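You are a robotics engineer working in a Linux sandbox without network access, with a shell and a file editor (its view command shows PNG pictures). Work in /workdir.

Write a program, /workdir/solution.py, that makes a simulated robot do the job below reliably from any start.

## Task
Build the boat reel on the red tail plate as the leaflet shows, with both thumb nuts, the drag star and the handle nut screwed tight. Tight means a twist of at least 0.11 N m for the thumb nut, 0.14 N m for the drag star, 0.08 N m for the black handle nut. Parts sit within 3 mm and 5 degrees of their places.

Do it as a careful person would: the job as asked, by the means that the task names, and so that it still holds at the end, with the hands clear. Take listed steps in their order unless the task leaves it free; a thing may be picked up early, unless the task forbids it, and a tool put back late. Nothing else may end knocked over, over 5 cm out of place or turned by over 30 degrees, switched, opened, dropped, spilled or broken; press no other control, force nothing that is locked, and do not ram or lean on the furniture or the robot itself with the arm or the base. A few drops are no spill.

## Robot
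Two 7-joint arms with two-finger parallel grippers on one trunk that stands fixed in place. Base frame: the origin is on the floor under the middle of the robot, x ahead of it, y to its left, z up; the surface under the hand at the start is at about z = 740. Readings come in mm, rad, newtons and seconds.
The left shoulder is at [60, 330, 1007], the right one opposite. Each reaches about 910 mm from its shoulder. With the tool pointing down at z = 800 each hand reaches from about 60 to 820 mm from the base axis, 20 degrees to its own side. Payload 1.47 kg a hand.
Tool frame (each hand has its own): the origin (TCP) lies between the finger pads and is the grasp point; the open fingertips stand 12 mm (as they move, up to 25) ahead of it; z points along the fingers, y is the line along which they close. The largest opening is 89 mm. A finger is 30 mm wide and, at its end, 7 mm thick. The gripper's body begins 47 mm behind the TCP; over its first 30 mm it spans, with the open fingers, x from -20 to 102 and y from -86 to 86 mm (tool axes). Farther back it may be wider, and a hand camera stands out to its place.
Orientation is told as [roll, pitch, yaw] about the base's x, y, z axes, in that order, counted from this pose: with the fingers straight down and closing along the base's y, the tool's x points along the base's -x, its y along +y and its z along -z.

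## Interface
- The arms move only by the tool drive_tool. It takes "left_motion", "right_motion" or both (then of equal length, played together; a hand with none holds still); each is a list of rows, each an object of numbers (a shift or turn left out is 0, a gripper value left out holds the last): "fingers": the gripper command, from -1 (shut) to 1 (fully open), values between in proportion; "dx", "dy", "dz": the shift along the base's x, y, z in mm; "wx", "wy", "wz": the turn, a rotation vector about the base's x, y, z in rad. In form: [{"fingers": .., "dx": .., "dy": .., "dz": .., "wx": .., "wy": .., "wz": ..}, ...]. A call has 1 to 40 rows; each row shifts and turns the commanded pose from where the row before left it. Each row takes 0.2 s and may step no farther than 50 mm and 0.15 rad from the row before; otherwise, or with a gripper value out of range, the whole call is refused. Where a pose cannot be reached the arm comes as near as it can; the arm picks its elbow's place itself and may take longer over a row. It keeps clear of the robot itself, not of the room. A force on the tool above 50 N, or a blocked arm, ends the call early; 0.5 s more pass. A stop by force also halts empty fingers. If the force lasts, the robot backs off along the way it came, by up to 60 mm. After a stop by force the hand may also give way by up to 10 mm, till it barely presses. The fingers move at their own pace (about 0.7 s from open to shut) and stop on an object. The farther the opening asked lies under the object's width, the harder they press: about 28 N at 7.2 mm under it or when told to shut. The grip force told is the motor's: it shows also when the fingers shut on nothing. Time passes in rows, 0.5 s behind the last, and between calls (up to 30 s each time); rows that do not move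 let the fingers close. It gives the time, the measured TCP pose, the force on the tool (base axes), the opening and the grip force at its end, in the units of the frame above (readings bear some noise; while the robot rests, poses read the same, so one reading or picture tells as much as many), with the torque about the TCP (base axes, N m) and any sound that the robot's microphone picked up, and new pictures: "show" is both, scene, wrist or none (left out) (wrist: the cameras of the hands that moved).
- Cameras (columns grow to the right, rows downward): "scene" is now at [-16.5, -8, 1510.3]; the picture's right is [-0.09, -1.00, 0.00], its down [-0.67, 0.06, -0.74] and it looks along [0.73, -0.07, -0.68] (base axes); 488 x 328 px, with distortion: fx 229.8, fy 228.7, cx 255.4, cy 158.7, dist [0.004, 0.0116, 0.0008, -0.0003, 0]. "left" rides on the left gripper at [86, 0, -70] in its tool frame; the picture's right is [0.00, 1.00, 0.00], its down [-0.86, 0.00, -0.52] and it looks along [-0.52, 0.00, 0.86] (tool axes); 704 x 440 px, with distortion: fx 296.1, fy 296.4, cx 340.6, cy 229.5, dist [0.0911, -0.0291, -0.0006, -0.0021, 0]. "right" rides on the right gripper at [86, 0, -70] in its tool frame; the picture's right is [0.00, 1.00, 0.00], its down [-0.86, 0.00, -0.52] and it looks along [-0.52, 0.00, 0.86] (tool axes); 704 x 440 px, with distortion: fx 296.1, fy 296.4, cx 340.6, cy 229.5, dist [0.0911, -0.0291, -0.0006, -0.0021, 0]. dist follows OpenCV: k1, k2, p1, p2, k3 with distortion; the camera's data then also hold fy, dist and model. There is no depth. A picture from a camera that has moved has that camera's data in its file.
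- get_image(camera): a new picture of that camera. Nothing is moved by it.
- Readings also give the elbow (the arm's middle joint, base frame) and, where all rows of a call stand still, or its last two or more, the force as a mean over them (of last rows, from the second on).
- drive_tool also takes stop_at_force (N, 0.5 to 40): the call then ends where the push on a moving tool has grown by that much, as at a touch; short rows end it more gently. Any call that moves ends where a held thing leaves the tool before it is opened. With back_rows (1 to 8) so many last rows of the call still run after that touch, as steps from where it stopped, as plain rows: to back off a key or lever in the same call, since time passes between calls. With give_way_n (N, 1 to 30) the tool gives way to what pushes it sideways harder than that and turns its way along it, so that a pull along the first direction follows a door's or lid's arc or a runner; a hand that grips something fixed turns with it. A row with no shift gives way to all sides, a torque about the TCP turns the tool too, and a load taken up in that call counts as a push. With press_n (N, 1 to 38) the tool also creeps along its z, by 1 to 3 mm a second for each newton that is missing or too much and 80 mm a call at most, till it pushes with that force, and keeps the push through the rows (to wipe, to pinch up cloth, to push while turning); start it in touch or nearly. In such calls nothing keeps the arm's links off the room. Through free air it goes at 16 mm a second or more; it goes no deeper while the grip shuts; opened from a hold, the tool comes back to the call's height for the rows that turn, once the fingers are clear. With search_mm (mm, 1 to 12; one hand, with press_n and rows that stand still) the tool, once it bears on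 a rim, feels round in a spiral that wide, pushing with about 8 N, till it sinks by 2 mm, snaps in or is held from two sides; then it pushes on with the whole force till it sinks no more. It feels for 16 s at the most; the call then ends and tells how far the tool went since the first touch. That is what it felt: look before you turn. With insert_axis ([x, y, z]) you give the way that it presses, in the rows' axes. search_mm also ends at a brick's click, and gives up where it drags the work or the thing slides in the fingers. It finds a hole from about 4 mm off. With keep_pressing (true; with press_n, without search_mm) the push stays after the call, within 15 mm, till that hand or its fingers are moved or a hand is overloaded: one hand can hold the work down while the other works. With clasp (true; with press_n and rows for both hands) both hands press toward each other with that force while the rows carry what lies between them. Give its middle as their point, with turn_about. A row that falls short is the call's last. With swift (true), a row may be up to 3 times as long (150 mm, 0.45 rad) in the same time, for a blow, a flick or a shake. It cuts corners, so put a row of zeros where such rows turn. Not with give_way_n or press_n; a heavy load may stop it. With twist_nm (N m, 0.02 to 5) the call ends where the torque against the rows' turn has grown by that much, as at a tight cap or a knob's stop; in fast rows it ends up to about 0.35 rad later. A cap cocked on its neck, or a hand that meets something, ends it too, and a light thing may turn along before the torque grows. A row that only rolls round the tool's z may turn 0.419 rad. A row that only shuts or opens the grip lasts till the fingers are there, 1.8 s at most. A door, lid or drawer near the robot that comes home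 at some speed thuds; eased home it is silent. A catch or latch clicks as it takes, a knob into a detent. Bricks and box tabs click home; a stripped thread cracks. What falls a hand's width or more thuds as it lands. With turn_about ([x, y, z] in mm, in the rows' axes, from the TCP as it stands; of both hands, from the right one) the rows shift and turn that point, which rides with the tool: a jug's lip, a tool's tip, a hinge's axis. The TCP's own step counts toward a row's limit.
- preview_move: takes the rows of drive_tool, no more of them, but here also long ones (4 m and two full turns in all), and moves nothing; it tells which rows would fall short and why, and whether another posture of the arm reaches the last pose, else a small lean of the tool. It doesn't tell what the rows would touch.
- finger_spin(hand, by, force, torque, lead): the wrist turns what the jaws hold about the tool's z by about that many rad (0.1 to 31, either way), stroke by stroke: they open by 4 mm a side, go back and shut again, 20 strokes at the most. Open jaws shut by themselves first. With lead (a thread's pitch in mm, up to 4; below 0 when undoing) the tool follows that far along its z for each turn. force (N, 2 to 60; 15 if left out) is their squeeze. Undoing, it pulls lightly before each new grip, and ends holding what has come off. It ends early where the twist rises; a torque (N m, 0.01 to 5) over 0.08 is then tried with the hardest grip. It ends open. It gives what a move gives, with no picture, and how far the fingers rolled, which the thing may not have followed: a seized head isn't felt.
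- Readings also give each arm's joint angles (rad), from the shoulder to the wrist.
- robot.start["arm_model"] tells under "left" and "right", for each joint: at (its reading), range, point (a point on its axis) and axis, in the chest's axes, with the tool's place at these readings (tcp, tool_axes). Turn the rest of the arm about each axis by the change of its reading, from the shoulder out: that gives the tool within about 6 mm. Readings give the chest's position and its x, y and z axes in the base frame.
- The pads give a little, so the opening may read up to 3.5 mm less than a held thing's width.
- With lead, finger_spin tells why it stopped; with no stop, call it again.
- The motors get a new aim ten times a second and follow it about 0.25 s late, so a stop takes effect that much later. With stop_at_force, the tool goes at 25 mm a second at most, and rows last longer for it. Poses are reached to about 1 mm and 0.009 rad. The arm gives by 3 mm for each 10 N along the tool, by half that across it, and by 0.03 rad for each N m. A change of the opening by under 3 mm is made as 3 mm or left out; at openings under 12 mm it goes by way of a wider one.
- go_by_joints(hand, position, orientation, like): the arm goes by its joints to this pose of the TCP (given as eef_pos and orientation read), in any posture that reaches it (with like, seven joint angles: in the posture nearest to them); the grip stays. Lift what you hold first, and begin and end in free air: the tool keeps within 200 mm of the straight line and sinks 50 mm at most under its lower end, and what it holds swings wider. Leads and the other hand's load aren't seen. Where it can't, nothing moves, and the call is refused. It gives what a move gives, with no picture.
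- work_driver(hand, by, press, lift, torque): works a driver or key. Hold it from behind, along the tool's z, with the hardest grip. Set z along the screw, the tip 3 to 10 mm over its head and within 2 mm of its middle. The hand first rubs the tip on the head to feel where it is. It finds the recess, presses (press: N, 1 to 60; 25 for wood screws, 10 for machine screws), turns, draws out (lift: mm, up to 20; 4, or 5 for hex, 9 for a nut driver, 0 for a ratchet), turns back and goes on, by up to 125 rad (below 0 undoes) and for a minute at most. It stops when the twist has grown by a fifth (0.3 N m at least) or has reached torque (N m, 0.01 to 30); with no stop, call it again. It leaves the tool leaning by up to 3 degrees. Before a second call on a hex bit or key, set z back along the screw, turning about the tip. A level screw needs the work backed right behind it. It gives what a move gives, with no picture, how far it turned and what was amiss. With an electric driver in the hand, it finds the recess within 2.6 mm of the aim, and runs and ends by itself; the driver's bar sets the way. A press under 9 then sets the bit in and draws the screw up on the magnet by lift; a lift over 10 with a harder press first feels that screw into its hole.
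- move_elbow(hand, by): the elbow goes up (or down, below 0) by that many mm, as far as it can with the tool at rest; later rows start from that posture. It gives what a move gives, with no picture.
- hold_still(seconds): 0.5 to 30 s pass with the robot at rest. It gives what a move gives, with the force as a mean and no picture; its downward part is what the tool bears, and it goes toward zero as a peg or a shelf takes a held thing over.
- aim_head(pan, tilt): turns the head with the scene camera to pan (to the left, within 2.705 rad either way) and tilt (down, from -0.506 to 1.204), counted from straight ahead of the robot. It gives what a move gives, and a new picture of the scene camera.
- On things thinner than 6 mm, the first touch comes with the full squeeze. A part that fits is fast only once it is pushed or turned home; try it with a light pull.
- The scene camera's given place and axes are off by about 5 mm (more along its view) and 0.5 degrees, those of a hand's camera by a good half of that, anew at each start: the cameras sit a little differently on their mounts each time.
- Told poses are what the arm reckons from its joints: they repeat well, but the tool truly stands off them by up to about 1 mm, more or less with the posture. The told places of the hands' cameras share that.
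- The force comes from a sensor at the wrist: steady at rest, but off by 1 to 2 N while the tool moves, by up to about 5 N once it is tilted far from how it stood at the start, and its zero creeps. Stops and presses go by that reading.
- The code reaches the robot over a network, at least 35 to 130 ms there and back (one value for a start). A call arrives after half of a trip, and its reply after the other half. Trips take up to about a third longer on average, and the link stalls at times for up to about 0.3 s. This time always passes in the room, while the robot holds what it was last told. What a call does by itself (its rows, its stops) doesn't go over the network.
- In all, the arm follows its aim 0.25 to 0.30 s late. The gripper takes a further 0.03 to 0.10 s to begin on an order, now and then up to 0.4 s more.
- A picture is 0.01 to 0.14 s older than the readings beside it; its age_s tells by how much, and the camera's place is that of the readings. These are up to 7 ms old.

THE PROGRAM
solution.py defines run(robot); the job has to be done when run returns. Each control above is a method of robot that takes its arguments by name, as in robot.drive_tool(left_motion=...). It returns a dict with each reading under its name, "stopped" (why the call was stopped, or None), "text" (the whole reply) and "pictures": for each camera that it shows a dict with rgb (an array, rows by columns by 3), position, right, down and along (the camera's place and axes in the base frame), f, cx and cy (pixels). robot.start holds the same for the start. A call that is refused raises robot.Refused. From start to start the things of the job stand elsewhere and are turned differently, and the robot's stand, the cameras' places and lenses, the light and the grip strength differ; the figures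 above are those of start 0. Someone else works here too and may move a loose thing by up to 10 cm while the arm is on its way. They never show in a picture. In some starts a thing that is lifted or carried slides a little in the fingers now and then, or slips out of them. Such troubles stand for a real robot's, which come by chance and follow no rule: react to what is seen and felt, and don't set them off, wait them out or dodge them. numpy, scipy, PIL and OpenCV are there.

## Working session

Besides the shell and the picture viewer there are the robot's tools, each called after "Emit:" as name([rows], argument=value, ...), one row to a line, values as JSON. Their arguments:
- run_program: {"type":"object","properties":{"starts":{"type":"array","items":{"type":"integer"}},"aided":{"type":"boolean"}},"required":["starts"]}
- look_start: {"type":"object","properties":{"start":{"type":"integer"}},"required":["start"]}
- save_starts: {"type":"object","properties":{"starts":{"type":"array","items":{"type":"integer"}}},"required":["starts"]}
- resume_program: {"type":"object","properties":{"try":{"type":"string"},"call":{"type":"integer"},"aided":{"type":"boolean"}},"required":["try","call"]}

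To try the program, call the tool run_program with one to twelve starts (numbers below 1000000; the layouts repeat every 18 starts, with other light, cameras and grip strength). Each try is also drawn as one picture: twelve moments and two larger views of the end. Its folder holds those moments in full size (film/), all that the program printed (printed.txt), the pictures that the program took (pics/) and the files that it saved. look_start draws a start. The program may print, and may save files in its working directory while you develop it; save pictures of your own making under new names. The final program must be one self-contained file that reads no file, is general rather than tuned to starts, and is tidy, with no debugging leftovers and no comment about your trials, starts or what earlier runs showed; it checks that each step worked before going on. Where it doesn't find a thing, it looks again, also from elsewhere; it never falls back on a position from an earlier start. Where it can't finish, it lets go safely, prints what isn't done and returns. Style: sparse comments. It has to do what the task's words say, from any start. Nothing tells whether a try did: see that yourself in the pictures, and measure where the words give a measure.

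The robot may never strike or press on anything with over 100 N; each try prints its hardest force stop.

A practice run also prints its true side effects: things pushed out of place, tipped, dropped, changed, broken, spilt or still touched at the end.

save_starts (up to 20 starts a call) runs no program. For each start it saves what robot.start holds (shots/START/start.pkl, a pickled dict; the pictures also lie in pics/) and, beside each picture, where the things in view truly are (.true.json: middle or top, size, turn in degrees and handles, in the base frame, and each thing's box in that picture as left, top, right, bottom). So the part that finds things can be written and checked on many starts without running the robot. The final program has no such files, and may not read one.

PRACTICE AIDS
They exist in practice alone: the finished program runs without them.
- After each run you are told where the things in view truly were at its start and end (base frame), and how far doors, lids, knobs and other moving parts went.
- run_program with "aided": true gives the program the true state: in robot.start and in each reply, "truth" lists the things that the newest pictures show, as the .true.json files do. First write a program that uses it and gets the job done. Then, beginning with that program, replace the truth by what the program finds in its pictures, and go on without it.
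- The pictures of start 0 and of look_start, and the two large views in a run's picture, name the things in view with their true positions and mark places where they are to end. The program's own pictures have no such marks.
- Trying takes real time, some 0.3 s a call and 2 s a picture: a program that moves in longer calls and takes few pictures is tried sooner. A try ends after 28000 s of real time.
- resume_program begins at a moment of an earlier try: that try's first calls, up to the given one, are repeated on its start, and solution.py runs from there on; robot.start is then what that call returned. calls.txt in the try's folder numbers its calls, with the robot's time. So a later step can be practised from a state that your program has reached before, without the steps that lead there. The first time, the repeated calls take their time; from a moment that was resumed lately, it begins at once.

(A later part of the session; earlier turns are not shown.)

Emit:
run_program(starts=[90,95,97,112,122,117,110,119,124,121], aided=true)

```text
start 90: the program ran to its end; ended at 858 s after 259 calls; force stops 0; side effects: none; picture: runs/030_start90/film.png
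truly, at the start (base frame, mm): yellow spool middle [559.0, 186.0, 761.0], turned 78.0 degrees; frame pillar middle [847.0, 340.0, 762.0], turned -47.0 degrees; frame pillar middle [782.0, 122.0, 762.0], turned -158.0 degrees; reel foot middle [648.0, 147.0, 752.0], turned -90.0 degrees; bridge plate middle [756.0, 370.0, 794.0], turned -90.0 degrees; steel pinion middle [640.0, 487.0, 746.0], turned -13.0 degrees; brass main gear middle [582.0, 319.0, 744.0], turned 66.0 degrees; black drag washer middle [642.0, -90.0, 760.0], turned -90.0 degrees; brass spacer middle [756.0, -202.0, 762.0], turned 32.0 degrees; red side cover middle [754.0, -117.0, 767.0], turned -90.0 degrees; crank handle middle [745.0, -295.0, 769.0], turned -90.0 degrees; thumb nut middle [721.0, -374.0, 745.0], turned -134.0 degrees; thumb nut middle [576.0, -126.0, 745.0], turned 38.0 degrees; drag star middle [546.0, -1.0, 744.0], turned 81.0 degrees; black handle nut middle [668.0, -327.0, 760.0], turned 148.0 degrees
truly, at the end (base frame, mm): yellow spool middle [690.0, 50.0, 787.0], turned -101.0 degrees; reel foot middle [690.0, 88.0, 788.0], turned -90.0 degrees; bridge plate middle [690.0, 51.0, 845.0], turned -90.0 degrees; steel pinion middle [685.0, 82.0, 820.0], turned -51.0 degrees; brass main gear middle [582.0, 319.0, 744.0], turned 66.0 degrees; black drag washer middle [642.0, -90.0, 760.0], turned -90.0 degrees; brass spacer middle [756.0, -202.0, 762.0], turned 32.0 degrees; red side cover middle [754.0, -117.0, 767.0], turned -90.0 degrees; crank handle middle [745.0, -295.0, 769.0], turned -90.0 degrees; thumb nut middle [576.0, -126.0, 745.0], turned 38.0 degrees; drag star middle [546.0, -11.0, 744.0], turned 87.0 degrees; black handle nut middle [668.0, -327.0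, 760.0], turned 148.0 degrees; frame board middle [710.0, 295.0, 758.0], turned -90.0 degrees; drive board middle [710.0, -195.0, 751.0], turned -90.0 degrees
Stopped: the pinion can't be found. Not fitted: pinion, main gear, drag washer, spacer, side cover, thumb nut, thumb nut, drag star, crank, handle nut

start 95: the program ran to its end; ended at 2161 s after 929 calls; force stops 0; side effects: none; picture: runs/030_start95/film.png
truly, at the start (base frame, mm): yellow spool middle [489.0, 335.0, 768.0], turned -134.0 degrees; frame pillar middle [488.0, 144.0, 762.0], turned -88.0 degrees; frame pillar middle [695.0, 87.0, 774.0], turned -76.0 degrees; reel foot middle [479.0, 203.0, 762.0], turned 41.0 degrees; bridge plate middle [656.0, 270.0, 794.0], turned -90.0 degrees; steel pinion middle [691.0, -23.0, 746.0], turned 121.0 degrees; brass main gear middle [744.0, 14.0, 744.0], turned -65.0 degrees; black drag washer middle [542.0, -190.0, 760.0], turned -90.0 degrees; brass spacer middle [599.0, -444.0, 755.0], turned 98.0 degrees; red side cover middle [629.0, -217.0, 767.0], turned 1.0 degrees; crank handle middle [645.0, -395.0, 769.0], turned -90.0 degrees; thumb nut middle [430.0, -191.0, 745.0], turned 89.0 degrees; thumb nut middle [669.0, -469.0, 745.0], turned 21.0 degrees; drag star middle [704.0, -324.0, 756.0], turned 21.0 degrees; black handle nut middle [498.0, -376.0, 748.0], turned -54.0 degrees; tail plate middle [590.0, -56.0, 797.0], turned -90.0 degrees
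truly, at the end (base frame, mm): yellow spool middle [591.0, -49.0, 787.0], turned 69.0 degrees; reel foot middle [592.0, -11.0, 788.0], turned -91.0 degrees; bridge plate middle [591.0, -49.0, 844.0], turned -91.0 degrees; brass spacer middle [591.0, -72.0, 835.0], turned -176.0 degrees; red side cover middle [591.0, -48.0, 829.0], turned -91.0 degrees; crank handle middle [580.0, -72.0, 876.0], turned -93.0 degrees; thumb nut middle [630.0, -49.0, 839.0], turned 110.0 degrees; thumb nut middle [552.0, -48.0, 839.0], turned -131.0 degrees; drag star middle [590.0, -70.0, 851.0], turned 102.0 degrees; black handle nut middle [591.0, -72.0, 877.0], turned 140.0 degrees; drive board middle [610.0, -295.0, 751.0], turned -90.0 degrees; frame board middle [610.0, 195.0, 758.0], turned -90.0 degrees
The reel is built.

start 97: the program ran to its end; ended at 1452 s after 504 calls; force stops 0; side effects: none; picture: runs/030_start97/film.png
truly, at the start (base frame, mm): yellow spool middle [505.0, -153.0, 761.0], turned 161.0 degrees; frame pillar middle [692.0, 84.0, 774.0], turned 24.0 degrees; frame pillar middle [774.0, -97.0, 762.0], turned -144.0 degrees; reel foot middle [503.0, 236.0, 762.0], turned -118.0 degrees; bridge plate middle [687.0, 231.0, 794.0], turned -85.0 degrees; steel pinion middle [765.0, -146.0, 746.0], turned -125.0 degrees; brass main gear middle [803.0, 179.0, 744.0], turned 71.0 degrees; black drag washer middle [594.0, -231.0, 760.0], turned -89.0 degrees; brass spacer middle [517.0, -281.0, 750.0], turned 90.0 degrees; red side cover middle [712.0, -330.0, 767.0], turned -173.0 degrees; crank handle middle [702.0, -433.0, 769.0], turned -89.0 degrees; thumb nut middle [603.0, -527.0, 745.0], turned -114.0 degrees; thumb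 nut middle [683.0, -218.0, 757.0], turned 57.0 degrees; drag star middle [753.0, -525.0, 744.0], turned 13.0 degrees; black handle nut middle [549.0, -459.0, 749.0], turned -95.0 degrees; frame board middle [647.0, 153.0, 758.0], turned -85.0 degrees
truly, at the end (base frame, mm): yellow spool middle [641.0, -99.0, 787.0], turned -87.0 degrees; bridge plate middle [640.0, -99.0, 845.0], turned -90.0 degrees; brass spacer middle [612.0, -188.0, 749.0], turned -23.0 degrees; red side cover middle [711.0, -330.0, 767.0], turned -173.0 degrees; crank handle middle [702.0, -433.0, 769.0], turned -89.0 degrees; thumb nut middle [603.0, -527.0, 745.0], turned -114.0 degrees; drag star middle [753.0, -525.0, 744.0], turned 13.0 degrees; black handle nut middle [549.0, -459.0, 749.0], turned -95.0 degrees; drive board middle [665.0, -334.0, 751.0], turned -89.0 degrees; frame board middle [647.0, 153.0, 758.0], turned -85.0 degrees; tail plate middle [640.0, -106.0, 797.0], turned -90.0 degrees; reel jig middle [640.0, -100.0, 751.0], turned -90.0 degrees
Stopped: the spacer won't go into its place. Not fitted: spacer, side cover, thumb nut, thumb nut, drag star, crank, handle nut

start 112: the program ran to its end; ended at 2416 s after 944 calls; force stops 0; side effects: none; picture: runs/030_start112/film.png
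truly, at the start (base frame, mm): yellow spool middle [583.0, 131.0, 773.0], turned -4.0 degrees; frame pillar middle [523.0, 121.0, 762.0], turned 58.0 degrees; frame pillar middle [764.0, 42.0, 762.0], turned 1.0 degrees; reel foot middle [553.0, 287.0, 759.0], turned -180.0 degrees; bridge plate middle [706.0, 320.0, 794.0], turned -90.0 degrees; steel pinion middle [800.0, 355.0, 746.0], turned -156.0 degrees; brass main gear middle [873.0, 315.0, 744.0], turned 102.0 degrees; black drag washer middle [592.0, -140.0, 760.0], turned -90.0 degrees; brass spacer middle [545.0, -275.0, 755.0], turned 151.0 degrees; red side cover middle [708.0, -193.0, 767.0], turned 21.0 degrees; crank handle middle [695.0, -345.0, 769.0], turned -90.0 degrees; drag star middle [478.0, -94.0, 744.0], turned 166.0 degrees; black handle nut middle [522.0, -409.0, 748.0], turned 83.0 degrees; frame board middle [660.0, 245.0, 758.0], turned -90.0 degrees; drive board middle [660.0, -245.0, 751.0], turned -90.0 degrees; tail plate middle [640.0, -6.0, 797.0], turned -90.0 degrees
truly, at the end (base frame, mm): yellow spool middle [641.0, -1.0, 787.0], turned -39.0 degrees; frame pillar middle [602.0, -2.0, 788.0], turned 17.0 degrees; reel foot middle [640.0, 36.0, 788.0], turned -90.0 degrees; bridge plate middle [640.0, -1.0, 844.0], turned -90.0 degrees; red side cover middle [640.0, -1.0, 829.0], turned -89.0 degrees; crank handle middle [695.0, -345.0, 769.0], turned -90.0 degrees; thumb nut middle [679.0, -1.0, 839.0], turned -113.0 degrees; thumb nut middle [601.0, -1.0, 839.0], turned 49.0 degrees; drag star middle [638.0, -23.0, 850.0], turned 141.0 degrees; black handle nut middle [522.0, -409.0, 748.0], turned 83.0 degrees; frame board middle [660.0, 245.0, 758.0], turned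 -90.0 degrees; drive board middle [660.0, -245.0, 751.0], turned -90.0 degrees
Stopped: the drag star can't be found. Not fitted: drag star, crank, handle nut

start 122: the program ran to its end; ended at 981 s after 347 calls; force stops 0; side effects: none; picture: runs/030_start122/film.png
truly, at the start (base frame, mm): yellow spool middle [461.0, 114.0, 761.0], turned -10.0 degrees; frame pillar middle [682.0, 142.0, 774.0], turned 163.0 degrees; frame pillar middle [656.0, 348.0, 762.0], turned 55.0 degrees; reel foot middle [550.0, 359.0, 762.0], turned -2.0 degrees; bridge plate middle [656.0, 270.0, 794.0], turned -90.0 degrees; steel pinion middle [740.0, 229.0, 746.0], turned -19.0 degrees; brass main gear middle [745.0, 129.0, 744.0], turned 162.0 degrees; black drag washer middle [542.0, -190.0, 760.0], turned -90.0 degrees; brass spacer middle [483.0, -322.0, 749.0], turned -93.0 degrees; red side cover middle [654.0, -217.0, 767.0], turned -90.0 degrees; crank handle middle [645.0, -395.0, 769.0], turned -90.0 degrees; thumb nut middle [481.0, -109.0, 745.0], turned -135.0 degrees; thumb nut middle [754.0, -294.0, 745.0], turned 166.0 degrees; drag star middle [726.0, -39.0, 744.0], turned -128.0 degrees; black handle nut middle [544.0, -452.0, 748.0], turned -143.0 degrees; drive board middle [610.0, -295.0, 751.0], turned -90.0 degrees
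truly, at the end (base frame, mm): yellow spool middle [590.0, -49.0, 787.0], turned -36.0 degrees; frame pillar middle [551.0, -48.0, 788.0], turned -24.0 degrees; reel foot middle [590.0, -11.0, 788.0], turned -90.0 degrees; bridge plate middle [590.0, -49.0, 845.0], turned -90.0 degrees; steel pinion middle [590.0, -49.0, 820.0], turned -138.0 degrees; brass main gear middle [590.0, -72.0, 818.0], turned 110.0 degrees; black drag washer middle [590.0, -72.0, 824.0], turned -36.0 degrees; brass spacer middle [552.0, -55.0, 844.0], turned -160.0 degrees; red side cover middle [654.0, -217.0, 767.0], turned -90.0 degrees; crank handle middle [645.0, -395.0, 769.0], turned -90.0 degrees; thumb nut middle [481.0, -109.0, 745.0], turned -135.0 degrees; thumb nut middle [754.0, -294.0, 745.0], turned 166.0 degrees; drag star middle [726.0, -39.0, 744.0], turned -128.0 degrees; black handle nut middle [544.0, -452.0, 748.0], turned -143.0 degrees; drive board middle [610.0, -294.0, 751.0], turned -90.0 degrees; frame board middle [610.0, 195.0, 758.0], turned -90.0 degrees
Stopped: the spacer can't be found. Not fitted: spacer, side cover, thumb nut, thumb nut, drag star, crank, handle nut

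start 117: the program ran to its end; ended at 1790 s after 501 calls; force stops 0; side effects: none; picture: runs/030_start117/film.png
truly, at the start (base frame, mm): yellow spool middle [551.0, 94.0, 761.0], turned -43.0 degrees; frame pillar middle [706.0, 94.0, 774.0], turned -178.0 degrees; frame pillar middle [719.0, 38.0, 762.0], turned 88.0 degrees; reel foot middle [625.0, 262.0, 774.0], turned 45.0 degrees; bridge plate middle [756.0, 270.0, 794.0], turned -90.0 degrees; steel pinion middle [706.0, 427.0, 746.0], turned -46.0 degrees; brass main gear middle [813.0, -96.0, 744.0], turned -55.0 degrees; black drag washer middle [642.0, -190.0, 760.0], turned -90.0 degrees; brass spacer middle [549.0, -192.0, 750.0], turned 47.0 degrees; red side cover middle [754.0, -217.0, 767.0], turned -90.0 degrees; crank handle middle [745.0, -395.0, 769.0], turned -90.0 degrees; thumb nut middle [681.0, -488.0, 745.0], turned 115.0 degrees; thumb nut middle [723.0, -439.0, 749.0], turned -175.0 degrees; drag star middle [914.0, -301.0, 744.0], turned -82.0 degrees; black handle nut middle [578.0, -330.0, 748.0], turned -170.0 degrees; tail plate middle [690.0, -56.0, 797.0], turned -90.0 degrees
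truly, at the end (base frame, mm): yellow spool middle [689.0, -50.0, 787.0], turned -152.0 degrees; frame pillar middle [650.0, -50.0, 788.0], turned -98.0 degrees; reel foot middle [688.0, -12.0, 788.0], turned -89.0 degrees; bridge plate middle [690.0, -50.0, 845.0], turned -89.0 degrees; steel pinion middle [691.0, -22.0, 820.0], turned -160.0 degrees; brass main gear middle [813.0, -96.0, 744.0], turned -55.0 degrees; black drag washer middle [642.0, -190.0, 760.0], turned -90.0 degrees; brass spacer middle [549.0, -192.0, 750.0], turned 47.0 degrees; red side cover middle [754.0, -217.0, 767.0], turned -90.0 degrees; crank handle middle [745.0, -395.0, 769.0], turned -90.0 degrees; drag star middle [914.0, -301.0, 744.0], turned -82.0 degrees; black handle nut middle [578.0, -330.0, 748.0], turned -170.0 degrees; drive board middle [710.0, -295.0, 751.0], turned -90.0 degrees; frame board middle [710.0, 195.0, 758.0], turned -90.0 degrees
Stopped: the pinion can't be found. Not fitted: pinion, main gear, drag washer, spacer, side cover, thumb nut, thumb nut, drag star, crank, handle nut

start 110: the program ran to its end; ended at 669 s after 235 calls; force stops 0; side effects: none; picture: runs/030_start110/film.png
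truly, at the start (base frame, mm): yellow spool middle [623.0, 200.0, 773.0], turned -75.0 degrees; frame pillar middle [777.0, 353.0, 762.0], turned 92.0 degrees; frame pillar middle [756.0, 114.0, 774.0], turned 165.0 degrees; reel foot middle [751.0, 205.0, 760.0], turned 1.0 degrees; bridge plate middle [706.0, 320.0, 794.0], turned -90.0 degrees; steel pinion middle [748.0, 81.0, 746.0], turned 60.0 degrees; brass main gear middle [446.0, 112.0, 744.0], turned 46.0 degrees; black drag washer middle [599.0, -124.0, 760.0], turned -90.0 degrees; brass spacer middle [527.0, -356.0, 750.0], turned 30.0 degrees; red side cover middle [711.0, -150.0, 767.0], turned -90.0 degrees; crank handle middle [703.0, -328.0, 769.0], turned -90.0 degrees; thumb nut middle [507.0, 100.0, 745.0], turned -83.0 degrees; thumb nut middle [513.0, -151.0, 745.0], turned 65.0 degrees; drag star middle [554.0, -274.0, 750.0], turned -164.0 degrees; black handle nut middle [603.0, -441.0, 748.0], turned -178.0 degrees; frame board middle [660.0, 245.0, 758.0], turned -90.0 degrees
truly, at the end (base frame, mm): yellow spool middle [641.0, 0.0, 787.0], turned -125.0 degrees; frame pillar middle [777.0, 353.0, 762.0], turned 92.0 degrees; frame pillar middle [756.0, 114.0, 774.0], turned 165.0 degrees; reel foot middle [451.0, -20.0, 749.0], turned 169.0 degrees; bridge plate middle [706.0, 320.0, 794.0], turned -90.0 degrees; brass main gear middle [446.0, 112.0, 744.0], turned 46.0 degrees; black drag washer middle [599.0, -124.0, 760.0], turned -90.0 degrees; brass spacer middle [527.0, -356.0, 750.0], turned 30.0 degrees; red side cover middle [711.0, -150.0, 767.0], turned -90.0 degrees; crank handle middle [703.0, -328.0, 769.0], turned -90.0 degrees; thumb nut middle [507.0, 100.0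, 745.0], turned -83.0 degrees; thumb nut middle [513.0, -151.0, 745.0], turned 65.0 degrees; drag star middle [554.0, -274.0, 750.0], turned -164.0 degrees; black handle nut middle [603.0, -441.0, 748.0], turned -178.0 degrees; frame board middle [660.0, 245.0, 758.0], turned -90.0 degrees; drive board middle [668.0, -228.0, 751.0], turned -90.0 degrees
Stopped: the foot won't go into its place. Not fitted: foot, pillar, pillar, bridge plate, pinion, main gear, drag washer, spacer, side cover, thumb nut, thumb nut, drag star, crank, handle nut

start 119: the program ran to its end; ended at 3039 s after 1344 calls; force stops 0; side effects: none; picture: runs/030_start119/film.png
truly, at the start (base frame, mm): yellow spool middle [613.0, 87.0, 773.0], turned -19.0 degrees; frame pillar middle [465.0, 317.0, 762.0], turned 52.0 degrees; frame pillar middle [726.0, 200.0, 762.0], turned -107.0 degrees; reel foot middle [551.0, 311.0, 774.0], turned 83.0 degrees; bridge plate middle [656.0, 270.0, 794.0], turned -90.0 degrees; steel pinion middle [746.0, -17.0, 746.0], turned -45.0 degrees; brass main gear middle [437.0, 150.0, 744.0], turned -137.0 degrees; black drag washer middle [542.0, -190.0, 760.0], turned -90.0 degrees; brass spacer middle [486.0, -136.0, 750.0], turned 98.0 degrees; red side cover middle [570.0, -488.0, 755.0], turned -56.0 degrees; crank handle middle [645.0, -395.0, 769.0], turned -90.0 degrees; thumb nut middle [404.0, -182.0, 745.0], turned -14.0 degrees; thumb nut middle [611.0, -250.0, 757.0], turned 91.0 degrees; drag star middle [496.0, -304.0, 750.0], turned 96.0 degrees; black handle nut middle [669.0, -344.0, 760.0], turned -63.0 degrees; tail plate middle [590.0, -56.0, 797.0], turned -90.0 degrees
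truly, at the end (base frame, mm): yellow spool middle [591.0, -49.0, 787.0], turned -169.0 degrees; frame pillar middle [552.0, -49.0, 788.0], turned 22.0 degrees; reel foot middle [592.0, -12.0, 788.0], turned -91.0 degrees; bridge plate middle [591.0, -49.0, 845.0], turned -91.0 degrees; red side cover middle [591.0, -50.0, 829.0], turned -92.0 degrees; crank handle middle [458.0, -135.0, 750.0], turned 119.0 degrees; thumb nut middle [552.0, -49.0, 839.0], turned -29.0 degrees; drag star middle [590.0, -75.0, 851.0], turned -114.0 degrees; drive board middle [610.0, -295.0, 751.0], turned -90.0 degrees; frame board middle [610.0, 195.0, 758.0], turned -90.0 degrees
Stopped: the crank won't go into its place. Not fitted: crank, handle nut

start 124: the program ran to its end; ended at 925 s after 323 calls; force stops 1, the hardest at 50 N; side effects: none; picture: runs/030_start124/film.png
truly, at the start (base frame, mm): yellow spool middle [524.0, 524.0, 761.0], turned -121.0 degrees; frame pillar middle [580.0, 305.0, 774.0], turned 14.0 degrees; frame pillar middle [474.0, 208.0, 762.0], turned 142.0 degrees; reel foot middle [474.0, 318.0, 762.0], turned -89.0 degrees; bridge plate middle [656.0, 420.0, 794.0], turned -90.0 degrees; steel pinion middle [663.0, 235.0, 758.0], turned 155.0 degrees; brass main gear middle [821.0, 361.0, 744.0], turned 89.0 degrees; black drag washer middle [542.0, -40.0, 760.0], turned -90.0 degrees; brass spacer middle [707.0, 145.0, 750.0], turned 178.0 degrees; red side cover middle [671.0, -50.0, 767.0], turned 92.0 degrees; crank handle middle [645.0, -245.0, 769.0], turned -90.0 degrees; thumb nut middle [486.0, 163.0, 745.0], turned -136.0 degrees; thumb nut middle [469.0, -93.0, 745.0], turned -172.0 degrees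; drag star middle [718.0, -182.0, 754.0], turned -132.0 degrees; black handle nut middle [497.0, -335.0, 748.0], turned -99.0 degrees; frame board middle [610.0, 345.0, 758.0], turned -90.0 degrees
truly, at the end (base frame, mm): yellow spool middle [590.0, 101.0, 787.0], turned -144.0 degrees; frame pillar middle [629.0, 101.0, 788.0], turned 166.0 degrees; reel foot middle [590.0, 138.0, 788.0], turned -90.0 degrees; bridge plate middle [590.0, 100.0, 845.0], turned -90.0 degrees; steel pinion middle [591.0, 101.0, 820.0], turned 113.0 degrees; brass main gear middle [590.0, 77.0, 818.0], turned -163.0 degrees; black drag washer middle [488.0, -188.0, 741.0], turned -126.0 degrees; red side cover middle [671.0, -50.0, 767.0], turned 92.0 degrees; crank handle middle [645.0, -245.0, 769.0], turned -90.0 degrees; thumb nut middle [486.0, 163.0, 745.0], turned -136.0 degrees; thumb nut middle [469.0, -93.0, 745.0], turned -172.0 degrees; drag star middle [718.0, -182.0, 754.0], turned -132.0 degrees; black handle nut middle [497.0, -335.0, 748.0], turned -99.0 degrees; frame board middle [610.0, 345.0, 758.0], turned -90.0 degrees; drive board middle [610.0, -145.0, 751.0], turned -90.0 degrees; tail plate middle [590.0, 95.0, 797.0], turned -90.0 degrees
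Stopped: the drag washer won't go into its place. Not fitted: drag washer, spacer, side cover, thumb nut, thumb nut, drag star, crank, handle nut

start 121: the program ran to its end; ended at 2390 s after 1455 calls; force stops 0; side effects: none; picture: runs/030_start121/film.png
truly, at the start (base frame, mm): yellow spool middle [599.0, 66.0, 773.0], turned 90.0 degrees; frame pillar middle [466.0, 107.0, 762.0], turned -180.0 degrees; frame pillar middle [481.0, -99.0, 762.0], turned 10.0 degrees; reel foot middle [490.0, 35.0, 748.0], turned -78.0 degrees; bridge plate middle [662.0, 265.0, 794.0], turned -89.0 degrees; steel pinion middle [744.0, 22.0, 746.0], turned 134.0 degrees; brass main gear middle [456.0, 243.0, 744.0], turned -5.0 degrees; black drag washer middle [542.0, -190.0, 760.0], turned -90.0 degrees; brass spacer middle [469.0, -259.0, 750.0], turned -146.0 degrees; red side cover middle [654.0, -217.0, 767.0], turned -90.0 degrees; crank handle middle [645.0, -395.0, 769.0], turned -90.0 degrees; thumb nut middle [464.0, -322.0, 745.0], turned 162.0 degrees; thumb nut middle [811.0, -329.0, 745.0], turned -176.0 degrees; drag star middle [675.0, -333.0, 756.0], turned 11.0 degrees; black handle nut middle [625.0, -499.0, 748.0], turned 57.0 degrees; frame board middle [618.0, 189.0, 758.0], turned -89.0 degrees
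truly, at the end (base frame, mm): yellow spool middle [596.0, -53.0, 793.0], turned 69.0 degrees; reel foot middle [604.0, -16.0, 791.0], turned -102.0 degrees; bridge plate middle [393.0, 0.0, 774.0], turned -41.0 degrees; brass main gear middle [456.0, 243.0, 744.0], turned -5.0 degrees; black drag washer middle [542.0, -190.0, 760.0], turned -90.0 degrees; brass spacer middle [469.0, -259.0, 750.0], turned -146.0 degrees; red side cover middle [654.0, -217.0, 767.0], turned -90.0 degrees; crank handle middle [645.0, -395.0, 769.0], turned -90.0 degrees; thumb nut middle [464.0, -322.0, 745.0], turned 162.0 degrees; drag star middle [675.0, -333.0, 756.0], turned 11.0 degrees; black handle nut middle [625.0, -499.0, 748.0], turned 57.0 degrees; drive board middle [610.0, -295.0, 751.0], turned -90.0 degrees; frame board middle [618.0, 189.0, 758.0], turned -89.0 degrees
Stopped: the bridge plate won't go into its place. Not fitted: bridge plate, pinion, main gear, drag washer, spacer, side cover, thumb nut, thumb nut, drag star, crank, handle nut
```

```bash
cd /workdir; for s in 90 117 122 97; do echo "=== $s"; grep '^#' runs/030_start$s/log.txt | grep -v "^#    \|stroke \|peck\|REEL\|GRIP\|TIGHTEN\|CAUGHT" | awk '/INDUCED/{p=1} p' | cut -c1-170 | awk '/# FIT/{print; q=0; next} /INDUCED/{q=1} q' | head -60; done
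```

```text
=== 90
# INDUCED DROP spool 59 mm before
# GO FAILED [683 44 888 ln5 sp616 ro1.2] 0.53 0.58 -0.14 1.43 0.01 1.10 1.21
# INSERT False h85.3
# LIES spool [([550.0, 19.0, 767.0], 14)]
# INSPECT 6s spool False [549.5 18.9 768.5] t13 y-120 TRUE d[0.5 0.1 -1.5] t14 y-77 z737
# INSPECT 1s spool True [549.3 19.8 770.2] t14 y-60 TRUE d[0.7 -0.8 -3.2] t14 y-77 z737
# PLAN 18s spool left  c3.7 [544 29 799 ln15 sp467 ro-0.0] [683 44 819 ln5 sp605 ro1.3] goal z768 t0 tipz 30.0
# PICK True
# INSERT True h2.1
# LIES spool [([689.0, 50.0, 787.0], 0)]
# HEIGHT 0.6054065658246373 [688.5 49.2 788.9] t0 y-45 TRUE d[0.5 0.8 -1.9] t0 y-11 z766
# FIT foot call 57
# FIT pillar call 84
# INDUCED DROP pillar 46 mm before
# GO FAILED [730 49 908 ln20 sp588 ro0.5] 0.61 0.75 -0.36 1.28 0.16 0.82 0.29
# INSERT False h91.0
# LIES pillar [([743.0, 84.0, 774.0], 0), ([782.0, 122.0, 762.0], 0)]
# INSPECT 4s pillar True [754.0 87.9 761.8] t0 y-61 TRUE d[-11.0 -3.9 12.2] t0 y20 z752
# PLAN 3s pillar left  c1.8 [757 90 796 ln20 sp615 ro1.1] [730 49 824 ln20 sp578 ro0.5] goal z768 t0 tipz 33.0
# PICK False
# INSPECT 5s pillar True [741.9 82.8 773.9] t0 y166 TRUE d[1.1 1.2 0.1] t0 y20 z752
# PLAN 3s pillar left  c2.2 [743 79 811 ln20 sp609 ro-1.2] [730 49 827 ln20 sp578 ro0.5] goal z768 t0 tipz 35.5
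# PICK True
# INSERT True h-1.7
# LIES pillar [([729.0, 51.0, 788.0], 0), ([782.0, 122.0, 762.0], 0)]
# HEIGHT 0.0748828707020266 [726.3 49.0 789.5] t0 y-105 TRUE d[2.7 2.0 -1.5] t0 y98 z766
# FIT pillar call 114
# FIT bridge plate call 129
# FIT pinion call 142
# INDUCED DROP pinion 31 mm before
# GO FAILED [688 49 866 ln0 sp621 ro-1.1] 0.38 0.79 -0.01 1.03 0.01 1.32 -1.13
# INSERT False h75.9
# LIES pinion [([685.0, 82.0, 820.0], 0)]
# GO FAILED [652 103 829 ln35 sp514 ro0.6] 0.15 0.09 -0.43 1.90 0.04 1.16 -0.29
# INSPECT 6s pinion False None
# INSPECT 2s pinion False None
# INSPECT 7s pinion False None
# INSPECT 7s pinion False None
# INSPECT 6s pinion False None
# Traceback (most recent call last):
# EXTRA VIEWS
# END cpu 226
=== 117
# INDUCED DROP spool 18 mm before
# GO FAILED [684 -56 886 ln5 sp598 ro0.4] 0.11 0.76 0.52 1.20 -0.35 1.18 -0.15
# INSERT False h100.5
# LIES spool [([682.0, 174.0, 781.0], 90)]
# INSPECT 5s spool False [681.7 175.1 780.0] t89 y-25 TRUE d[0.3 -1.1 1.0] t90 y-117 z740
# INSPECT 1s spool True [682.3 173.2 779.8] t90 y-28 TRUE d[-0.3 0.8 1.2] t90 y-117 z740
# PLAN 10s spool right  c7.9 [668 146 792 ln30 sp595 ro0.7] [678 -47 829 ln60 sp501 ro1.2] goal z778 t0 tipz 41.0
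# PICK True
# INSERT True h11.6
# LIES spool [([689.0, -50.0, 787.0], 0)]
# HEIGHT -1.2028534470790646 [690.6 -51.3 786.6] t0 y165 TRUE d[-1.6 1.3 0.4] t0 y-61 z766
# FIT foot call 61
# FIT pillar call 76
# FIT pillar call 93
# INDUCED DROP pillar 45 mm before
# GO FAILED [642 -51 892 ln10 sp597 ro0.7] 0.50 0.77 0.04 1.20 -0.09 1.01 0.33
# INSERT False h78.2
# LIES pillar [([728.0, -50.0, 788.0], 0), ([694.0, -31.0, 814.0], 90)]
# INSPECT 6s pillar False None
# INSPECT 4s pillar True [694.4 -29.5 813.2] t85 y-143 TRUE d[-0.4 -1.5 0.8] t90 y127 z806
# PLAN NONE
# INSPECT 5s pillar True [694.3 -31.4 813.0] t89 y83 TRUE d[-0.3 0.4 1.0] t90 y127 z806
# PLAN NONE
# INSPECT 5s pillar False None
# INSPECT 7s pillar False None
# INSPECT 5s pillar False None
# INSPECT 4s pillar True [693.0 -26.1 812.5] t79 y-92 TRUE d[1.0 -4.9 1.5] t90 y127 z806
# PLAN NONE
# INSPECT 4s pillar True [693.1 -31.8 814.3] t86 y-155 TRUE d[0.9 0.8 -0.3] t90 y127 z806
# PLAN NONE
# INSPECT 4s pillar True [693.7 -32.0 813.4] t90 y-142 TRUE d[0.3 1.0 0.6] t90 y127 z806
# PLAN 18s pillar right PARK c22.2 [680 -14 836 ln48 sp613 ro-1.8] [429 9 769 ln48 sp410 ro-2.2] goal z747 t90 tipz 18.0
# PICK True
# LIES pillar [([728.0, -50.0, 788.0], 0), ([450.0, 1.0, 746.0], 90)]
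# INSPECT 1s pillar True [449.1 0.6 744.8] t90 y68 TRUE d[0.9 0.4 1.2] t90 y158 z738
# PLAN 14s pillar left PARK c14.3 [462 -4 767 ln0 sp447 ro0.3] [460 -10 768 ln0 sp449 ro-0.1] goal z746 t90 tipz 8.0
# PICK True
# INSPECT 1s pillar True [450.2 0.4 744.9] t90 y45 TRUE d[-0.2 0.6 1.1] t90 y135 z738
# PLAN 12s pillar right PARK c14.0 [448 3 767 ln0 sp435 ro1.6] [453 3 768 ln0 sp439 ro0.1] goal z746 t90 tipz 25.5
# PICK True
# LIES pillar [([728.0, -50.0, 788.0], 0), ([451.0, 0.0, 746.0], 90)]
# INSPECT 1s pillar True [450.8 -0.6 746.1] t90 y-45 TRUE d[0.2 0.6 -0.1] t90 y45 z738
# PLAN 3s pillar left  c5.8 [466 14 771 ln30 sp475 ro1.0] [626 -57 808 ln60 sp527 ro2.0] goal z765 t0 tipz 30.5
# PICK True
# INSERT True h2.3
# LIES pillar [([728.0, -50.0, 788.0], 0), ([650.0, -50.0, 788.0], 180)]
# HEIGHT 0.6923120000715244 [649.8 -50.5 787.3] t0 y-164 TRUE d[0.2 0.5 0.7] t180 y-8 z766
# FIT bridge plate call 358
# FIT pinion call 371
# INDUCED DROP pinion 28 mm before
# GO FAILED [689 -46 866 ln10 sp633 ro-0.8] 0.33 0.92 0.32 0.87 -0.15 1.25 -0.65
# INSERT False h77.6
# LIES pinion [([691.0, -22.0, 820.0], 0)]
# INSPECT 4s pinion True [709.1 -14.3 758.2] t80 y-5 TRUE d[-18.1 -7.7 61.8] t0 y-70 z814
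# PLAN NONE
# Traceback (most recent call last):
# EXTRA VIEWS
# END cpu 540
=== 122
# INDUCED DROP foot 73 mm before
# GO FAILED [590 -11 881 ln0 sp567 ro-1.0] 0.48 0.46 0.00 1.65 0.00 1.03 -0.80
# INSERT False h69.0
# LIES foot [([594.0, 43.0, 756.0], 87)]
# INSPECT 2s foot True [593.6 43.7 755.4] t88 y-11 TRUE d[0.4 -0.7 0.6] t87 y0 z746
# PLAN 4s foot left PARK c5.4 [595 49 776 ln58 sp524 ro-2.2] [435 -15 769 ln30 sp567 ro-0.0] goal z741 t0 tipz 8.0
# PICK True
# LIES foot [([397.0, 21.0, 748.0], 90)]
# INSPECT 2s foot True [396.6 19.9 752.2] t83 y-139 TRUE d[0.4 1.1 -4.2] t90 y-136 z740
# PLAN 3s foot right  c9.7 [413 -3 774 ln33 sp407 ro-0.9] [590 -30 847 ln50 sp482 ro1.9] goal z794 t0 tipz 38.0
# PICK False
# LIES foot [([393.0, 37.0, 748.0], 90)]
# INSPECT 1s foot True [392.3 37.4 748.6] t89 y-118 TRUE d[0.7 -0.4 -0.6] t90 y-117 z740
# PLAN 3s foot right  c12.8 [414 26 769 ln29 sp477 ro2.3] [590 -32 848 ln60 sp481 ro-1.1] goal z801 t0 tipz 35.5
# PICK True
# INSERT True h31.5
# LIES foot [([590.0, -12.0, 788.0], 180)]
# HEIGHT -0.48717183870576264 [589.8 -11.5 787.7] t0 y-0 TRUE d[0.2 -0.5 0.3] t180 y0 z766
# FIT pillar call 100
# FIT pillar call 115
# INDUCED DROP pillar 74 mm before
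# GO FAILED [542 -48 893 ln5 sp535 ro0.7] 0.72 0.41 -0.18 1.74 0.04 0.93 0.45
# INSERT False h89.1
# LIES pillar [([628.0, -49.0, 788.0], 0), ([575.0, 49.0, 754.0], 68)]
# INSPECT 3s pillar True [574.7 49.3 753.9] t68 y14 TRUE d[0.3 -0.3 0.1] t68 y150 z739
# PLAN 2s pillar right  c2.3 [578 69 782 ln8 sp605 ro0.7] [533 -43 816 ln60 sp409 ro-2.2] goal z766 t0 tipz 38.0
# PICK True
# INSERT True h0.6
# LIES pillar [([628.0, -49.0, 788.0], 0), ([551.0, -48.0, 788.0], 0)]
# HEIGHT 0.38095596919890795 [551.4 -48.4 787.5] t0 y164 TRUE d[-0.4 0.4 0.5] t0 y66 z766
# FIT bridge plate call 146
# FIT pinion call 164
# FIT main gear call 181
# INDUCED DROP main gear 17 mm before
# GO FAILED [592 -75 915 ln5 sp592 ro-0.4] 0.55 0.69 0.11 1.21 -0.04 1.18 -0.28
# INSERT False h81.9
# LIES main gear [([623.0, -69.0, 818.0], 180)]
# GO FAILED [618 -70 851 ln25 sp594 ro-1.3] 0.50 0.12 -0.79 1.91 0.09 1.16 -0.33
# GO FAILED [644 -62 832 ln23 sp578 ro-0.2] 0.49 0.12 -0.79 1.91 0.09 1.16 -0.33
# INSPECT 7s main gear False [635.6 147.2 777.4] t75 y60 TRUE d[-12.6 -216.2 40.6] t180 y-81 z814
# INSPECT 1s main gear False None
# INSPECT 3s main gear True [622.6 -68.6 817.9] t3 y-110 TRUE d[0.4 -0.4 0.1] t180 y-81 z814
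# PLAN 4s main gear right  c3.8 [627 -77 842 ln3 sp546 ro1.8] [582 -80 841 ln5 sp488 ro0.4] goal z814 t0 tipz 3.0
# PICK True
# INSERT True h1.0
# LIES main gear [([590.0, -72.0, 818.0], 180)]
# HEIGHT -0.2716417000568754 [589.9 -72.0 817.7] t0 y-106 TRUE d[0.1 0.0 0.3] t180 y-160 z814
# FIT drag washer call 236
# FIT spacer call 250
# INDUCED DROP spacer 45 mm before
# GO FAILED [590 -71 918 ln0 sp610 ro0.1] -0.02 0.84 1.04 1.39 -0.72 1.33 0.46
# INSERT False h53.0
# LIES spacer [([552.0, -55.0, 844.0], 44)]
# INSPECT 4s spacer False None
# INSPECT 3s spacer False None
# INSPECT 3s spacer False None
# INSPECT 5s spacer False [452.0 102.5 757.9] t56 y-105 TRUE d[100.0 -157.5 86.1] t44 y-70 z826
# INSPECT 1s spacer False None
# Traceback (most recent call last):
# EXTRA VIEWS
=== 97
# INDUCED DROP spool 67 mm before
# GO FAILED [639 -99 888 ln0 sp563 ro0.7] -0.18 0.42 0.65 1.76 -0.28 1.06 -0.08
# INSERT False h90.6
# LIES spool [([472.0, -41.0, 761.0], 180)]
# INSPECT 5s spool False [471.4 -41.2 761.3] t0 y58 TRUE d[0.6 0.2 -0.3] t180 y-6 z740
# INSPECT 1s spool True [471.2 -41.0 761.3] t0 y48 TRUE d[0.8 -0.0 -0.3] t180 y-6 z740
# PLAN 13s spool right  c2.6 [471 -41 792 ln0 sp428 ro0.3] [639 -99 825 ln0 sp552 ro0.7] goal z773 t0 tipz 31.0
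# PICK True
# INSERT True h4.6
# LIES spool [([640.0, -100.0, 787.0], 180)]
# HEIGHT 0.6805055766951682 [639.3 -99.1 786.7] t0 y-105 TRUE d[0.7 -0.9 0.3] t180 y4 z766
# FIT foot call 53
# FIT pillar call 67
# FIT pillar call 81
# INDUCED DROP pillar 35 mm before
# GO FAILED [592 -100 892 ln5 sp604 ro0.7] 0.70 0.74 -0.09 1.19 0.02 1.14 0.52
# INSERT False h91.6
# LIES pillar [([292.0, 293.0, 746.0], 90), ([679.0, -100.0, 788.0], 0)]
# LIES pillar [([679.0, -100.0, 788.0], 0)]
# INSPECT 4s pillar True [626.9 -72.7 758.9] t87 y-130 TRUE d[52.1 -27.3 29.1] t0 y-80 z766
# PLAN NONE
# LIES pillar [([292.0, 293.0, 746.0], 90)]
# LIES pillar [([679.0, -100.0, 788.0], 0)]
# LIES pillar [([292.0, 293.0, 746.0], 90), ([679.0, -100.0, 788.0], 0)]
# LIES pillar [([679.0, -100.0, 788.0], 0)]
# LIES pillar [([292.0, 293.0, 746.0], 90)]
# INSPECT 1s pillar True [291.3 294.0 746.3] t90 y127 TRUE d[0.7 -1.0 -0.3] t90 y-142 z738
# PLAN 1s pillar left  c5.9 [305 305 770 ln35 sp299 ro0.3] [577 -106 805 ln55 sp531 ro1.9] goal z765 t0 tipz 25.5
# PICK True
# GO FAILED [577 -106 890 ln55 sp525 ro1.8] 0.51 0.24 0.26 2.11 -0.96 0.64 1.85
# INSERT False h78.1
# LIES pillar [([506.0, 11.0, 746.0], 90), ([679.0, -100.0, 788.0], 0)]
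# LIES pillar [([506.0, 11.0, 746.0], 90)]
# INSPECT 1s pillar True [505.7 11.1 745.1] t89 y-139 TRUE d[0.3 -0.1 0.9] t90 y132 z739
# PLAN 4s pillar right  c8.4 [520 -4 770 ln29 sp518 ro2.1] [579 -87 815 ln60 sp442 ro0.9] goal z772 t0 tipz 30.5
# PICK True
# GO FAILED [579 -87 893 ln60 sp434 ro1.1] -0.17 0.76 0.76 1.72 0.00 0.97 -1.83
# INSERT False h22.8
# LIES pillar [([513.0, 1.0, 746.0], 90)]
# LIES pillar [([513.0, 1.0, 746.0], 90), ([679.0, -100.0, 788.0], 0)]
# LIES pillar [([513.0, 1.0, 746.0], 90)]
# INSPECT 1s pillar True [512.0 1.6 745.5] t89 y39 TRUE d[1.0 -0.6 0.5] t90 y131 z739
# PLAN 3s pillar right  c8.9 [503 12 770 ln31 sp496 ro1.1] [579 -87 801 ln60 sp445 ro-2.2] goal z765 t0 tipz 23.0
# PICK True
# INSERT True h0.5
# LIES pillar [([602.0, -99.0, 788.0], 0), ([679.0, -100.0, 788.0], 0)]
# HEIGHT -0.031791090219371654 [601.4 -99.7 787.3] t0 y150 TRUE d[0.6 0.7 0.7] t0 y-42 z766
# FIT bridge plate call 153
# FIT pinion call 191
# FIT main gear call 205
# INDUCED DROP main gear 21 mm before
# GO FAILED [641 -124 916 ln15 sp619 ro-0.4] 0.45 0.84 0.28 1.01 -0.13 1.06 -0.35
# INSERT False h86.1
# LIES main gear [([661.0, -111.0, 818.0], 0)]
# INSPECT 7s main gear False None
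# INSPECT 3s main gear True [660.3 -110.4 817.0] t2 y6 TRUE d[0.7 -0.6 1.0] t0 y119 z814
# PLAN 4s main gear right  c3.2 [668 -109 842 ln2 sp571 ro-0.2] [642 -114 842 ln0 sp551 ro0.9] goal z813 t0 tipz 4.0
# PICK True
# INSERT True h-0.0
# LIES main gear [([641.0, -122.0, 818.0], 0)]
```

```bash
cd /workdir; cat > dev/ev.sh <<'E'
#!/bin/bash
# ev.sh RUN FROMCALL [width]: '#' events from the FIT line at this call on
grep '^#' /workdir/runs/$1/log.txt | grep -v "^#    \|stroke \|peck\|REEL\|GRIP\|TIGHTEN\|CAUGHT\|LIES" | awk -v c=$2 '/# FIT/{if($NF>=c)p=1} p' | cut -c1-${3:-150}
E
chmod +x dev/ev.sh; for s in 97 112 110 119 124 121 95; do echo "=== $s $(grep '# FIT' runs/030_start$s/log.txt | awk '{printf "%s:%s ",substr($3,1,5),$NF}')"; done; echo; echo 97; dev/ev.sh 030_start97 250 | tail -32; echo 110; dev/ev.sh 030_start110 30 | head -40
```

```text
=== 97 spool:25 foot:53 pilla:67 pilla:81 bridg:153 pinio:191 main:205 drag:254 space:268 
=== 112 spool:25 foot:51 pilla:114 pilla:161 bridg:193 pinio:220 main:238 drag:252 space:325 side:341 thumb:358 thumb:547 drag:719 
=== 110 spool:25 foot:40 
=== 119 spool:25 foot:61 pilla:75 pilla:89 bridg:114 pinio:127 main:443 drag:457 space:471 side:523 thumb:557 thumb:673 drag:1008 crank:1080 
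=== 124 spool:25 foot:56 pilla:71 pilla:103 bridg:117 pinio:147 main:174 drag:189 
=== 121 spool:25 foot:42 pilla:138 pilla:152 bridg:188 
=== 95 spool:25 foot:43 pilla:57 pilla:82 bridg:96 pinio:126 main:141 drag:184 space:200 side:215 thumb:405 thumb:522 drag:741 crank:806 handl:819 

97
# INDUCED DROP spacer 60 mm before
# GO FAILED [639 -122 917 ln0 sp562 ro-0.1] 0.14 0.38 0.17 1.74 -0.08 1.03 0.14
# INSERT False h49.7
# INSPECT 3s spacer True [606.8 -181.6 753.5] t31 y89 TRUE d[0.2 -7.4 -4.5] t105 y38 z733
# PLAN 1s spacer right  c2.2 [606 -180 781 ln1 sp491 ro-1.6] [637 -110 859 ln30 sp575 ro1.2] goal z824 t0 tipz 13.0
# PICK False
# INSPECT 1s spacer True [611.3 -188.0 748.8] t104 y-25 TRUE d[0.7 0.0 0.2] t105 y67 z731
# PLAN NONE
# INSPECT 2s spacer True [611.7 -188.2 748.9] t103 y135 TRUE d[0.3 0.2 0.1] t105 y67 z731
# PLAN NONE
# INSPECT 1s spacer True [611.9 -188.5 749.6] t105 y-156 TRUE d[0.1 0.5 -0.6] t105 y67 z731
# PLAN NONE
# INSPECT 1s spacer True [611.4 -188.0 749.2] t106 y-35 TRUE d[0.6 -0.0 -0.2] t105 y67 z731
# PLAN NONE
# INSPECT 1s spacer True [611.6 -188.2 749.0] t103 y167 TRUE d[0.4 0.2 -0.0] t105 y67 z731
# PLAN NONE
# INSPECT 1s spacer True [611.5 -188.2 748.7] t103 y-154 TRUE d[0.5 0.2 0.3] t105 y67 z731
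# PLAN NONE
# INSPECT 1s spacer True [611.5 -188.2 749.2] t102 y165 TRUE d[0.5 0.2 -0.2] t105 y67 z731
# PLAN NONE
# INSPECT 1s spacer True [611.6 -188.2 749.3] t102 y-176 TRUE d[0.4 0.2 -0.3] t105 y67 z731
# PLAN NONE
# INSPECT 1s spacer True [611.3 -187.9 749.2] t103 y9 TRUE d[0.7 -0.1 -0.2] t105 y67 z731
# PLAN NONE
# INSPECT 1s spacer True [611.8 -188.3 749.8] t102 y-23 TRUE d[0.2 0.3 -0.8] t105 y67 z731
# PLAN NONE
# INSPECT 1s spacer True [611.7 -188.4 749.0] t105 y-67 TRUE d[0.3 0.4 0.0] t105 y67 z731
# PLAN NONE
# INSPECT 1s spacer True [611.7 -188.4 749.3] t103 y161 TRUE d[0.3 0.4 -0.3] t105 y67 z731
# PLAN NONE
# Traceback (most recent call last):
# END cpu 294
110
# FIT foot call 40
# INSPECT 2s foot True [751.2 205.3 759.7] t89 y-89 TRUE d[-0.2 -0.3 0.3] t90 y91 z752
# PLAN 3s foot left PARK c12.6 [737 205 782 ln13 sp560 ro0.3] [455 -8 771 ln12 sp432 ro-1.5] goal z752 t90 tipz 30.5
# PICK True
# INSPECT 2s foot True [450.4 -19.5 747.7] t90 y-22 TRUE d[-0.4 -0.5 0.3] t90 y-22 z740
# PLAN 5s foot left PARK c3.6 [457 -3 769 ln48 sp442 ro-2.2] [442 -40 780 ln42 sp546 ro-0.8] goal z740 t0 tipz 23.0
# PICK True
# INSPECT 2s foot True [464.9 13.3 747.6] t89 y-20 TRUE d[0.1 -0.3 0.4] t90 y-20 z740
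# PLAN 2s foot right  c13.6 [473 37 768 ln29 sp592 ro0.4] [641 18 848 ln60 sp537 ro2.0] goal z801 t0 tipz 35.5
# PICK True
# INDUCED DROP foot 12 mm before
# GO FAILED [641 18 872 ln60 sp535 ro1.9] -0.58 1.04 1.30 1.67 -0.14 0.68 -1.17
# INSERT False h148.9
# INSPECT 6s foot False [508.2 103.9 747.9] t89 y175 TRUE d[-1.2 -0.9 1.1] t90 y-112 z740
# INSPECT 2s foot True [507.8 103.8 747.8] t90 y-4 TRUE d[-0.8 -0.8 1.2] t90 y-112 z740
# PLAN 3s foot left PARK c15.3 [509 128 768 ln6 sp426 ro-1.1] [433 -3 768 ln6 sp450 ro-0.1] goal z745 t90 tipz -4.5
# PICK True
# INSPECT 2s foot True [450.5 -20.6 747.8] t89 y44 TRUE d[-0.5 -0.4 1.2] t90 y-149 z740
# PLAN 3s foot left PARK c14.9 [469 -39 765 ln1 sp471 ro-0.1] [468 -38 765 ln0 sp474 ro-0.1] goal z745 t90 tipz 48.0
# PICK True
# INSPECT 2s foot True [450.0 -19.3 747.3] t89 y45 TRUE d[-1.0 0.3 1.7] t90 y-148 z740
# PLAN 3s foot left PARK c15.5 [433 -2 767 ln5 sp447 ro-0.0] [433 -3 768 ln6 sp450 ro-0.1] goal z745 t90 tipz -4.5
# PICK True
# INSPECT 1s foot True [449.8 -19.7 747.4] t89 y45 TRUE d[-0.8 -0.3 1.6] t90 y-148 z740
# PLAN 3s foot right PARK c15.5 [468 -38 765 ln1 sp427 ro-1.4] [468 -2 765 ln0 sp448 ro0.1] goal z745 t90 tipz 48.0
# PICK True
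# INSPECT 2s foot True [449.3 -22.2 747.1] t89 y136 TRUE d[-0.3 0.2 1.9] t90 y-58 z740
# PLAN 3s foot left PARK c15.5 [466 -6 768 ln7 sp452 ro-1.5] [433 -3 768 ln6 sp451 ro-0.1] goal z745 t90 tipz 48.0
# PICK True
# INSPECT 2s foot True [451.1 -20.5 747.7] t89 y45 TRUE d[-0.1 -0.5 1.3] t90 y31 z740
# PLAN 3s foot right PARK c15.6 [470 -39 765 ln1 sp427 ro-1.4] [469 -1 765 ln0 sp449 ro0.1] goal z745 t90 tipz -4.5
# PICK True
# INSPECT 2s foot True [450.9 -20.5 747.9] t90 y135 TRUE d[-0.9 -0.5 1.1] t90 y121 z740
# PLAN 3s foot left PARK c15.5 [434 -38 765 ln0 sp448 ro-1.6] [467 -37 765 ln0 sp472 ro-0.1] goal z745 t90 tipz -2.0
# PICK True
# INSPECT 2s foot True [450.6 -20.1 747.5] t90 y-136 TRUE d[-0.6 0.1 1.5] t90 y-149 z740
# PLAN 3s foot left PARK c15.0 [434 -3 768 ln6 sp453 ro-0.1] [433 -3 768 ln6 sp451 ro-0.1] goal z745 t90 tipz 48.0
# PICK True
# INSPECT 2s foot True [450.7 -19.5 747.4] t89 y45 TRUE d[-0.7 -0.5 1.6] t90 y-149 z740
# PLAN 3s foot right PARK c15.3 [434 -3 767 ln5 sp422 ro-1.4] [433 -37 768 ln6 sp425 ro0.1] goal z745 t90 tipz 48.0
```

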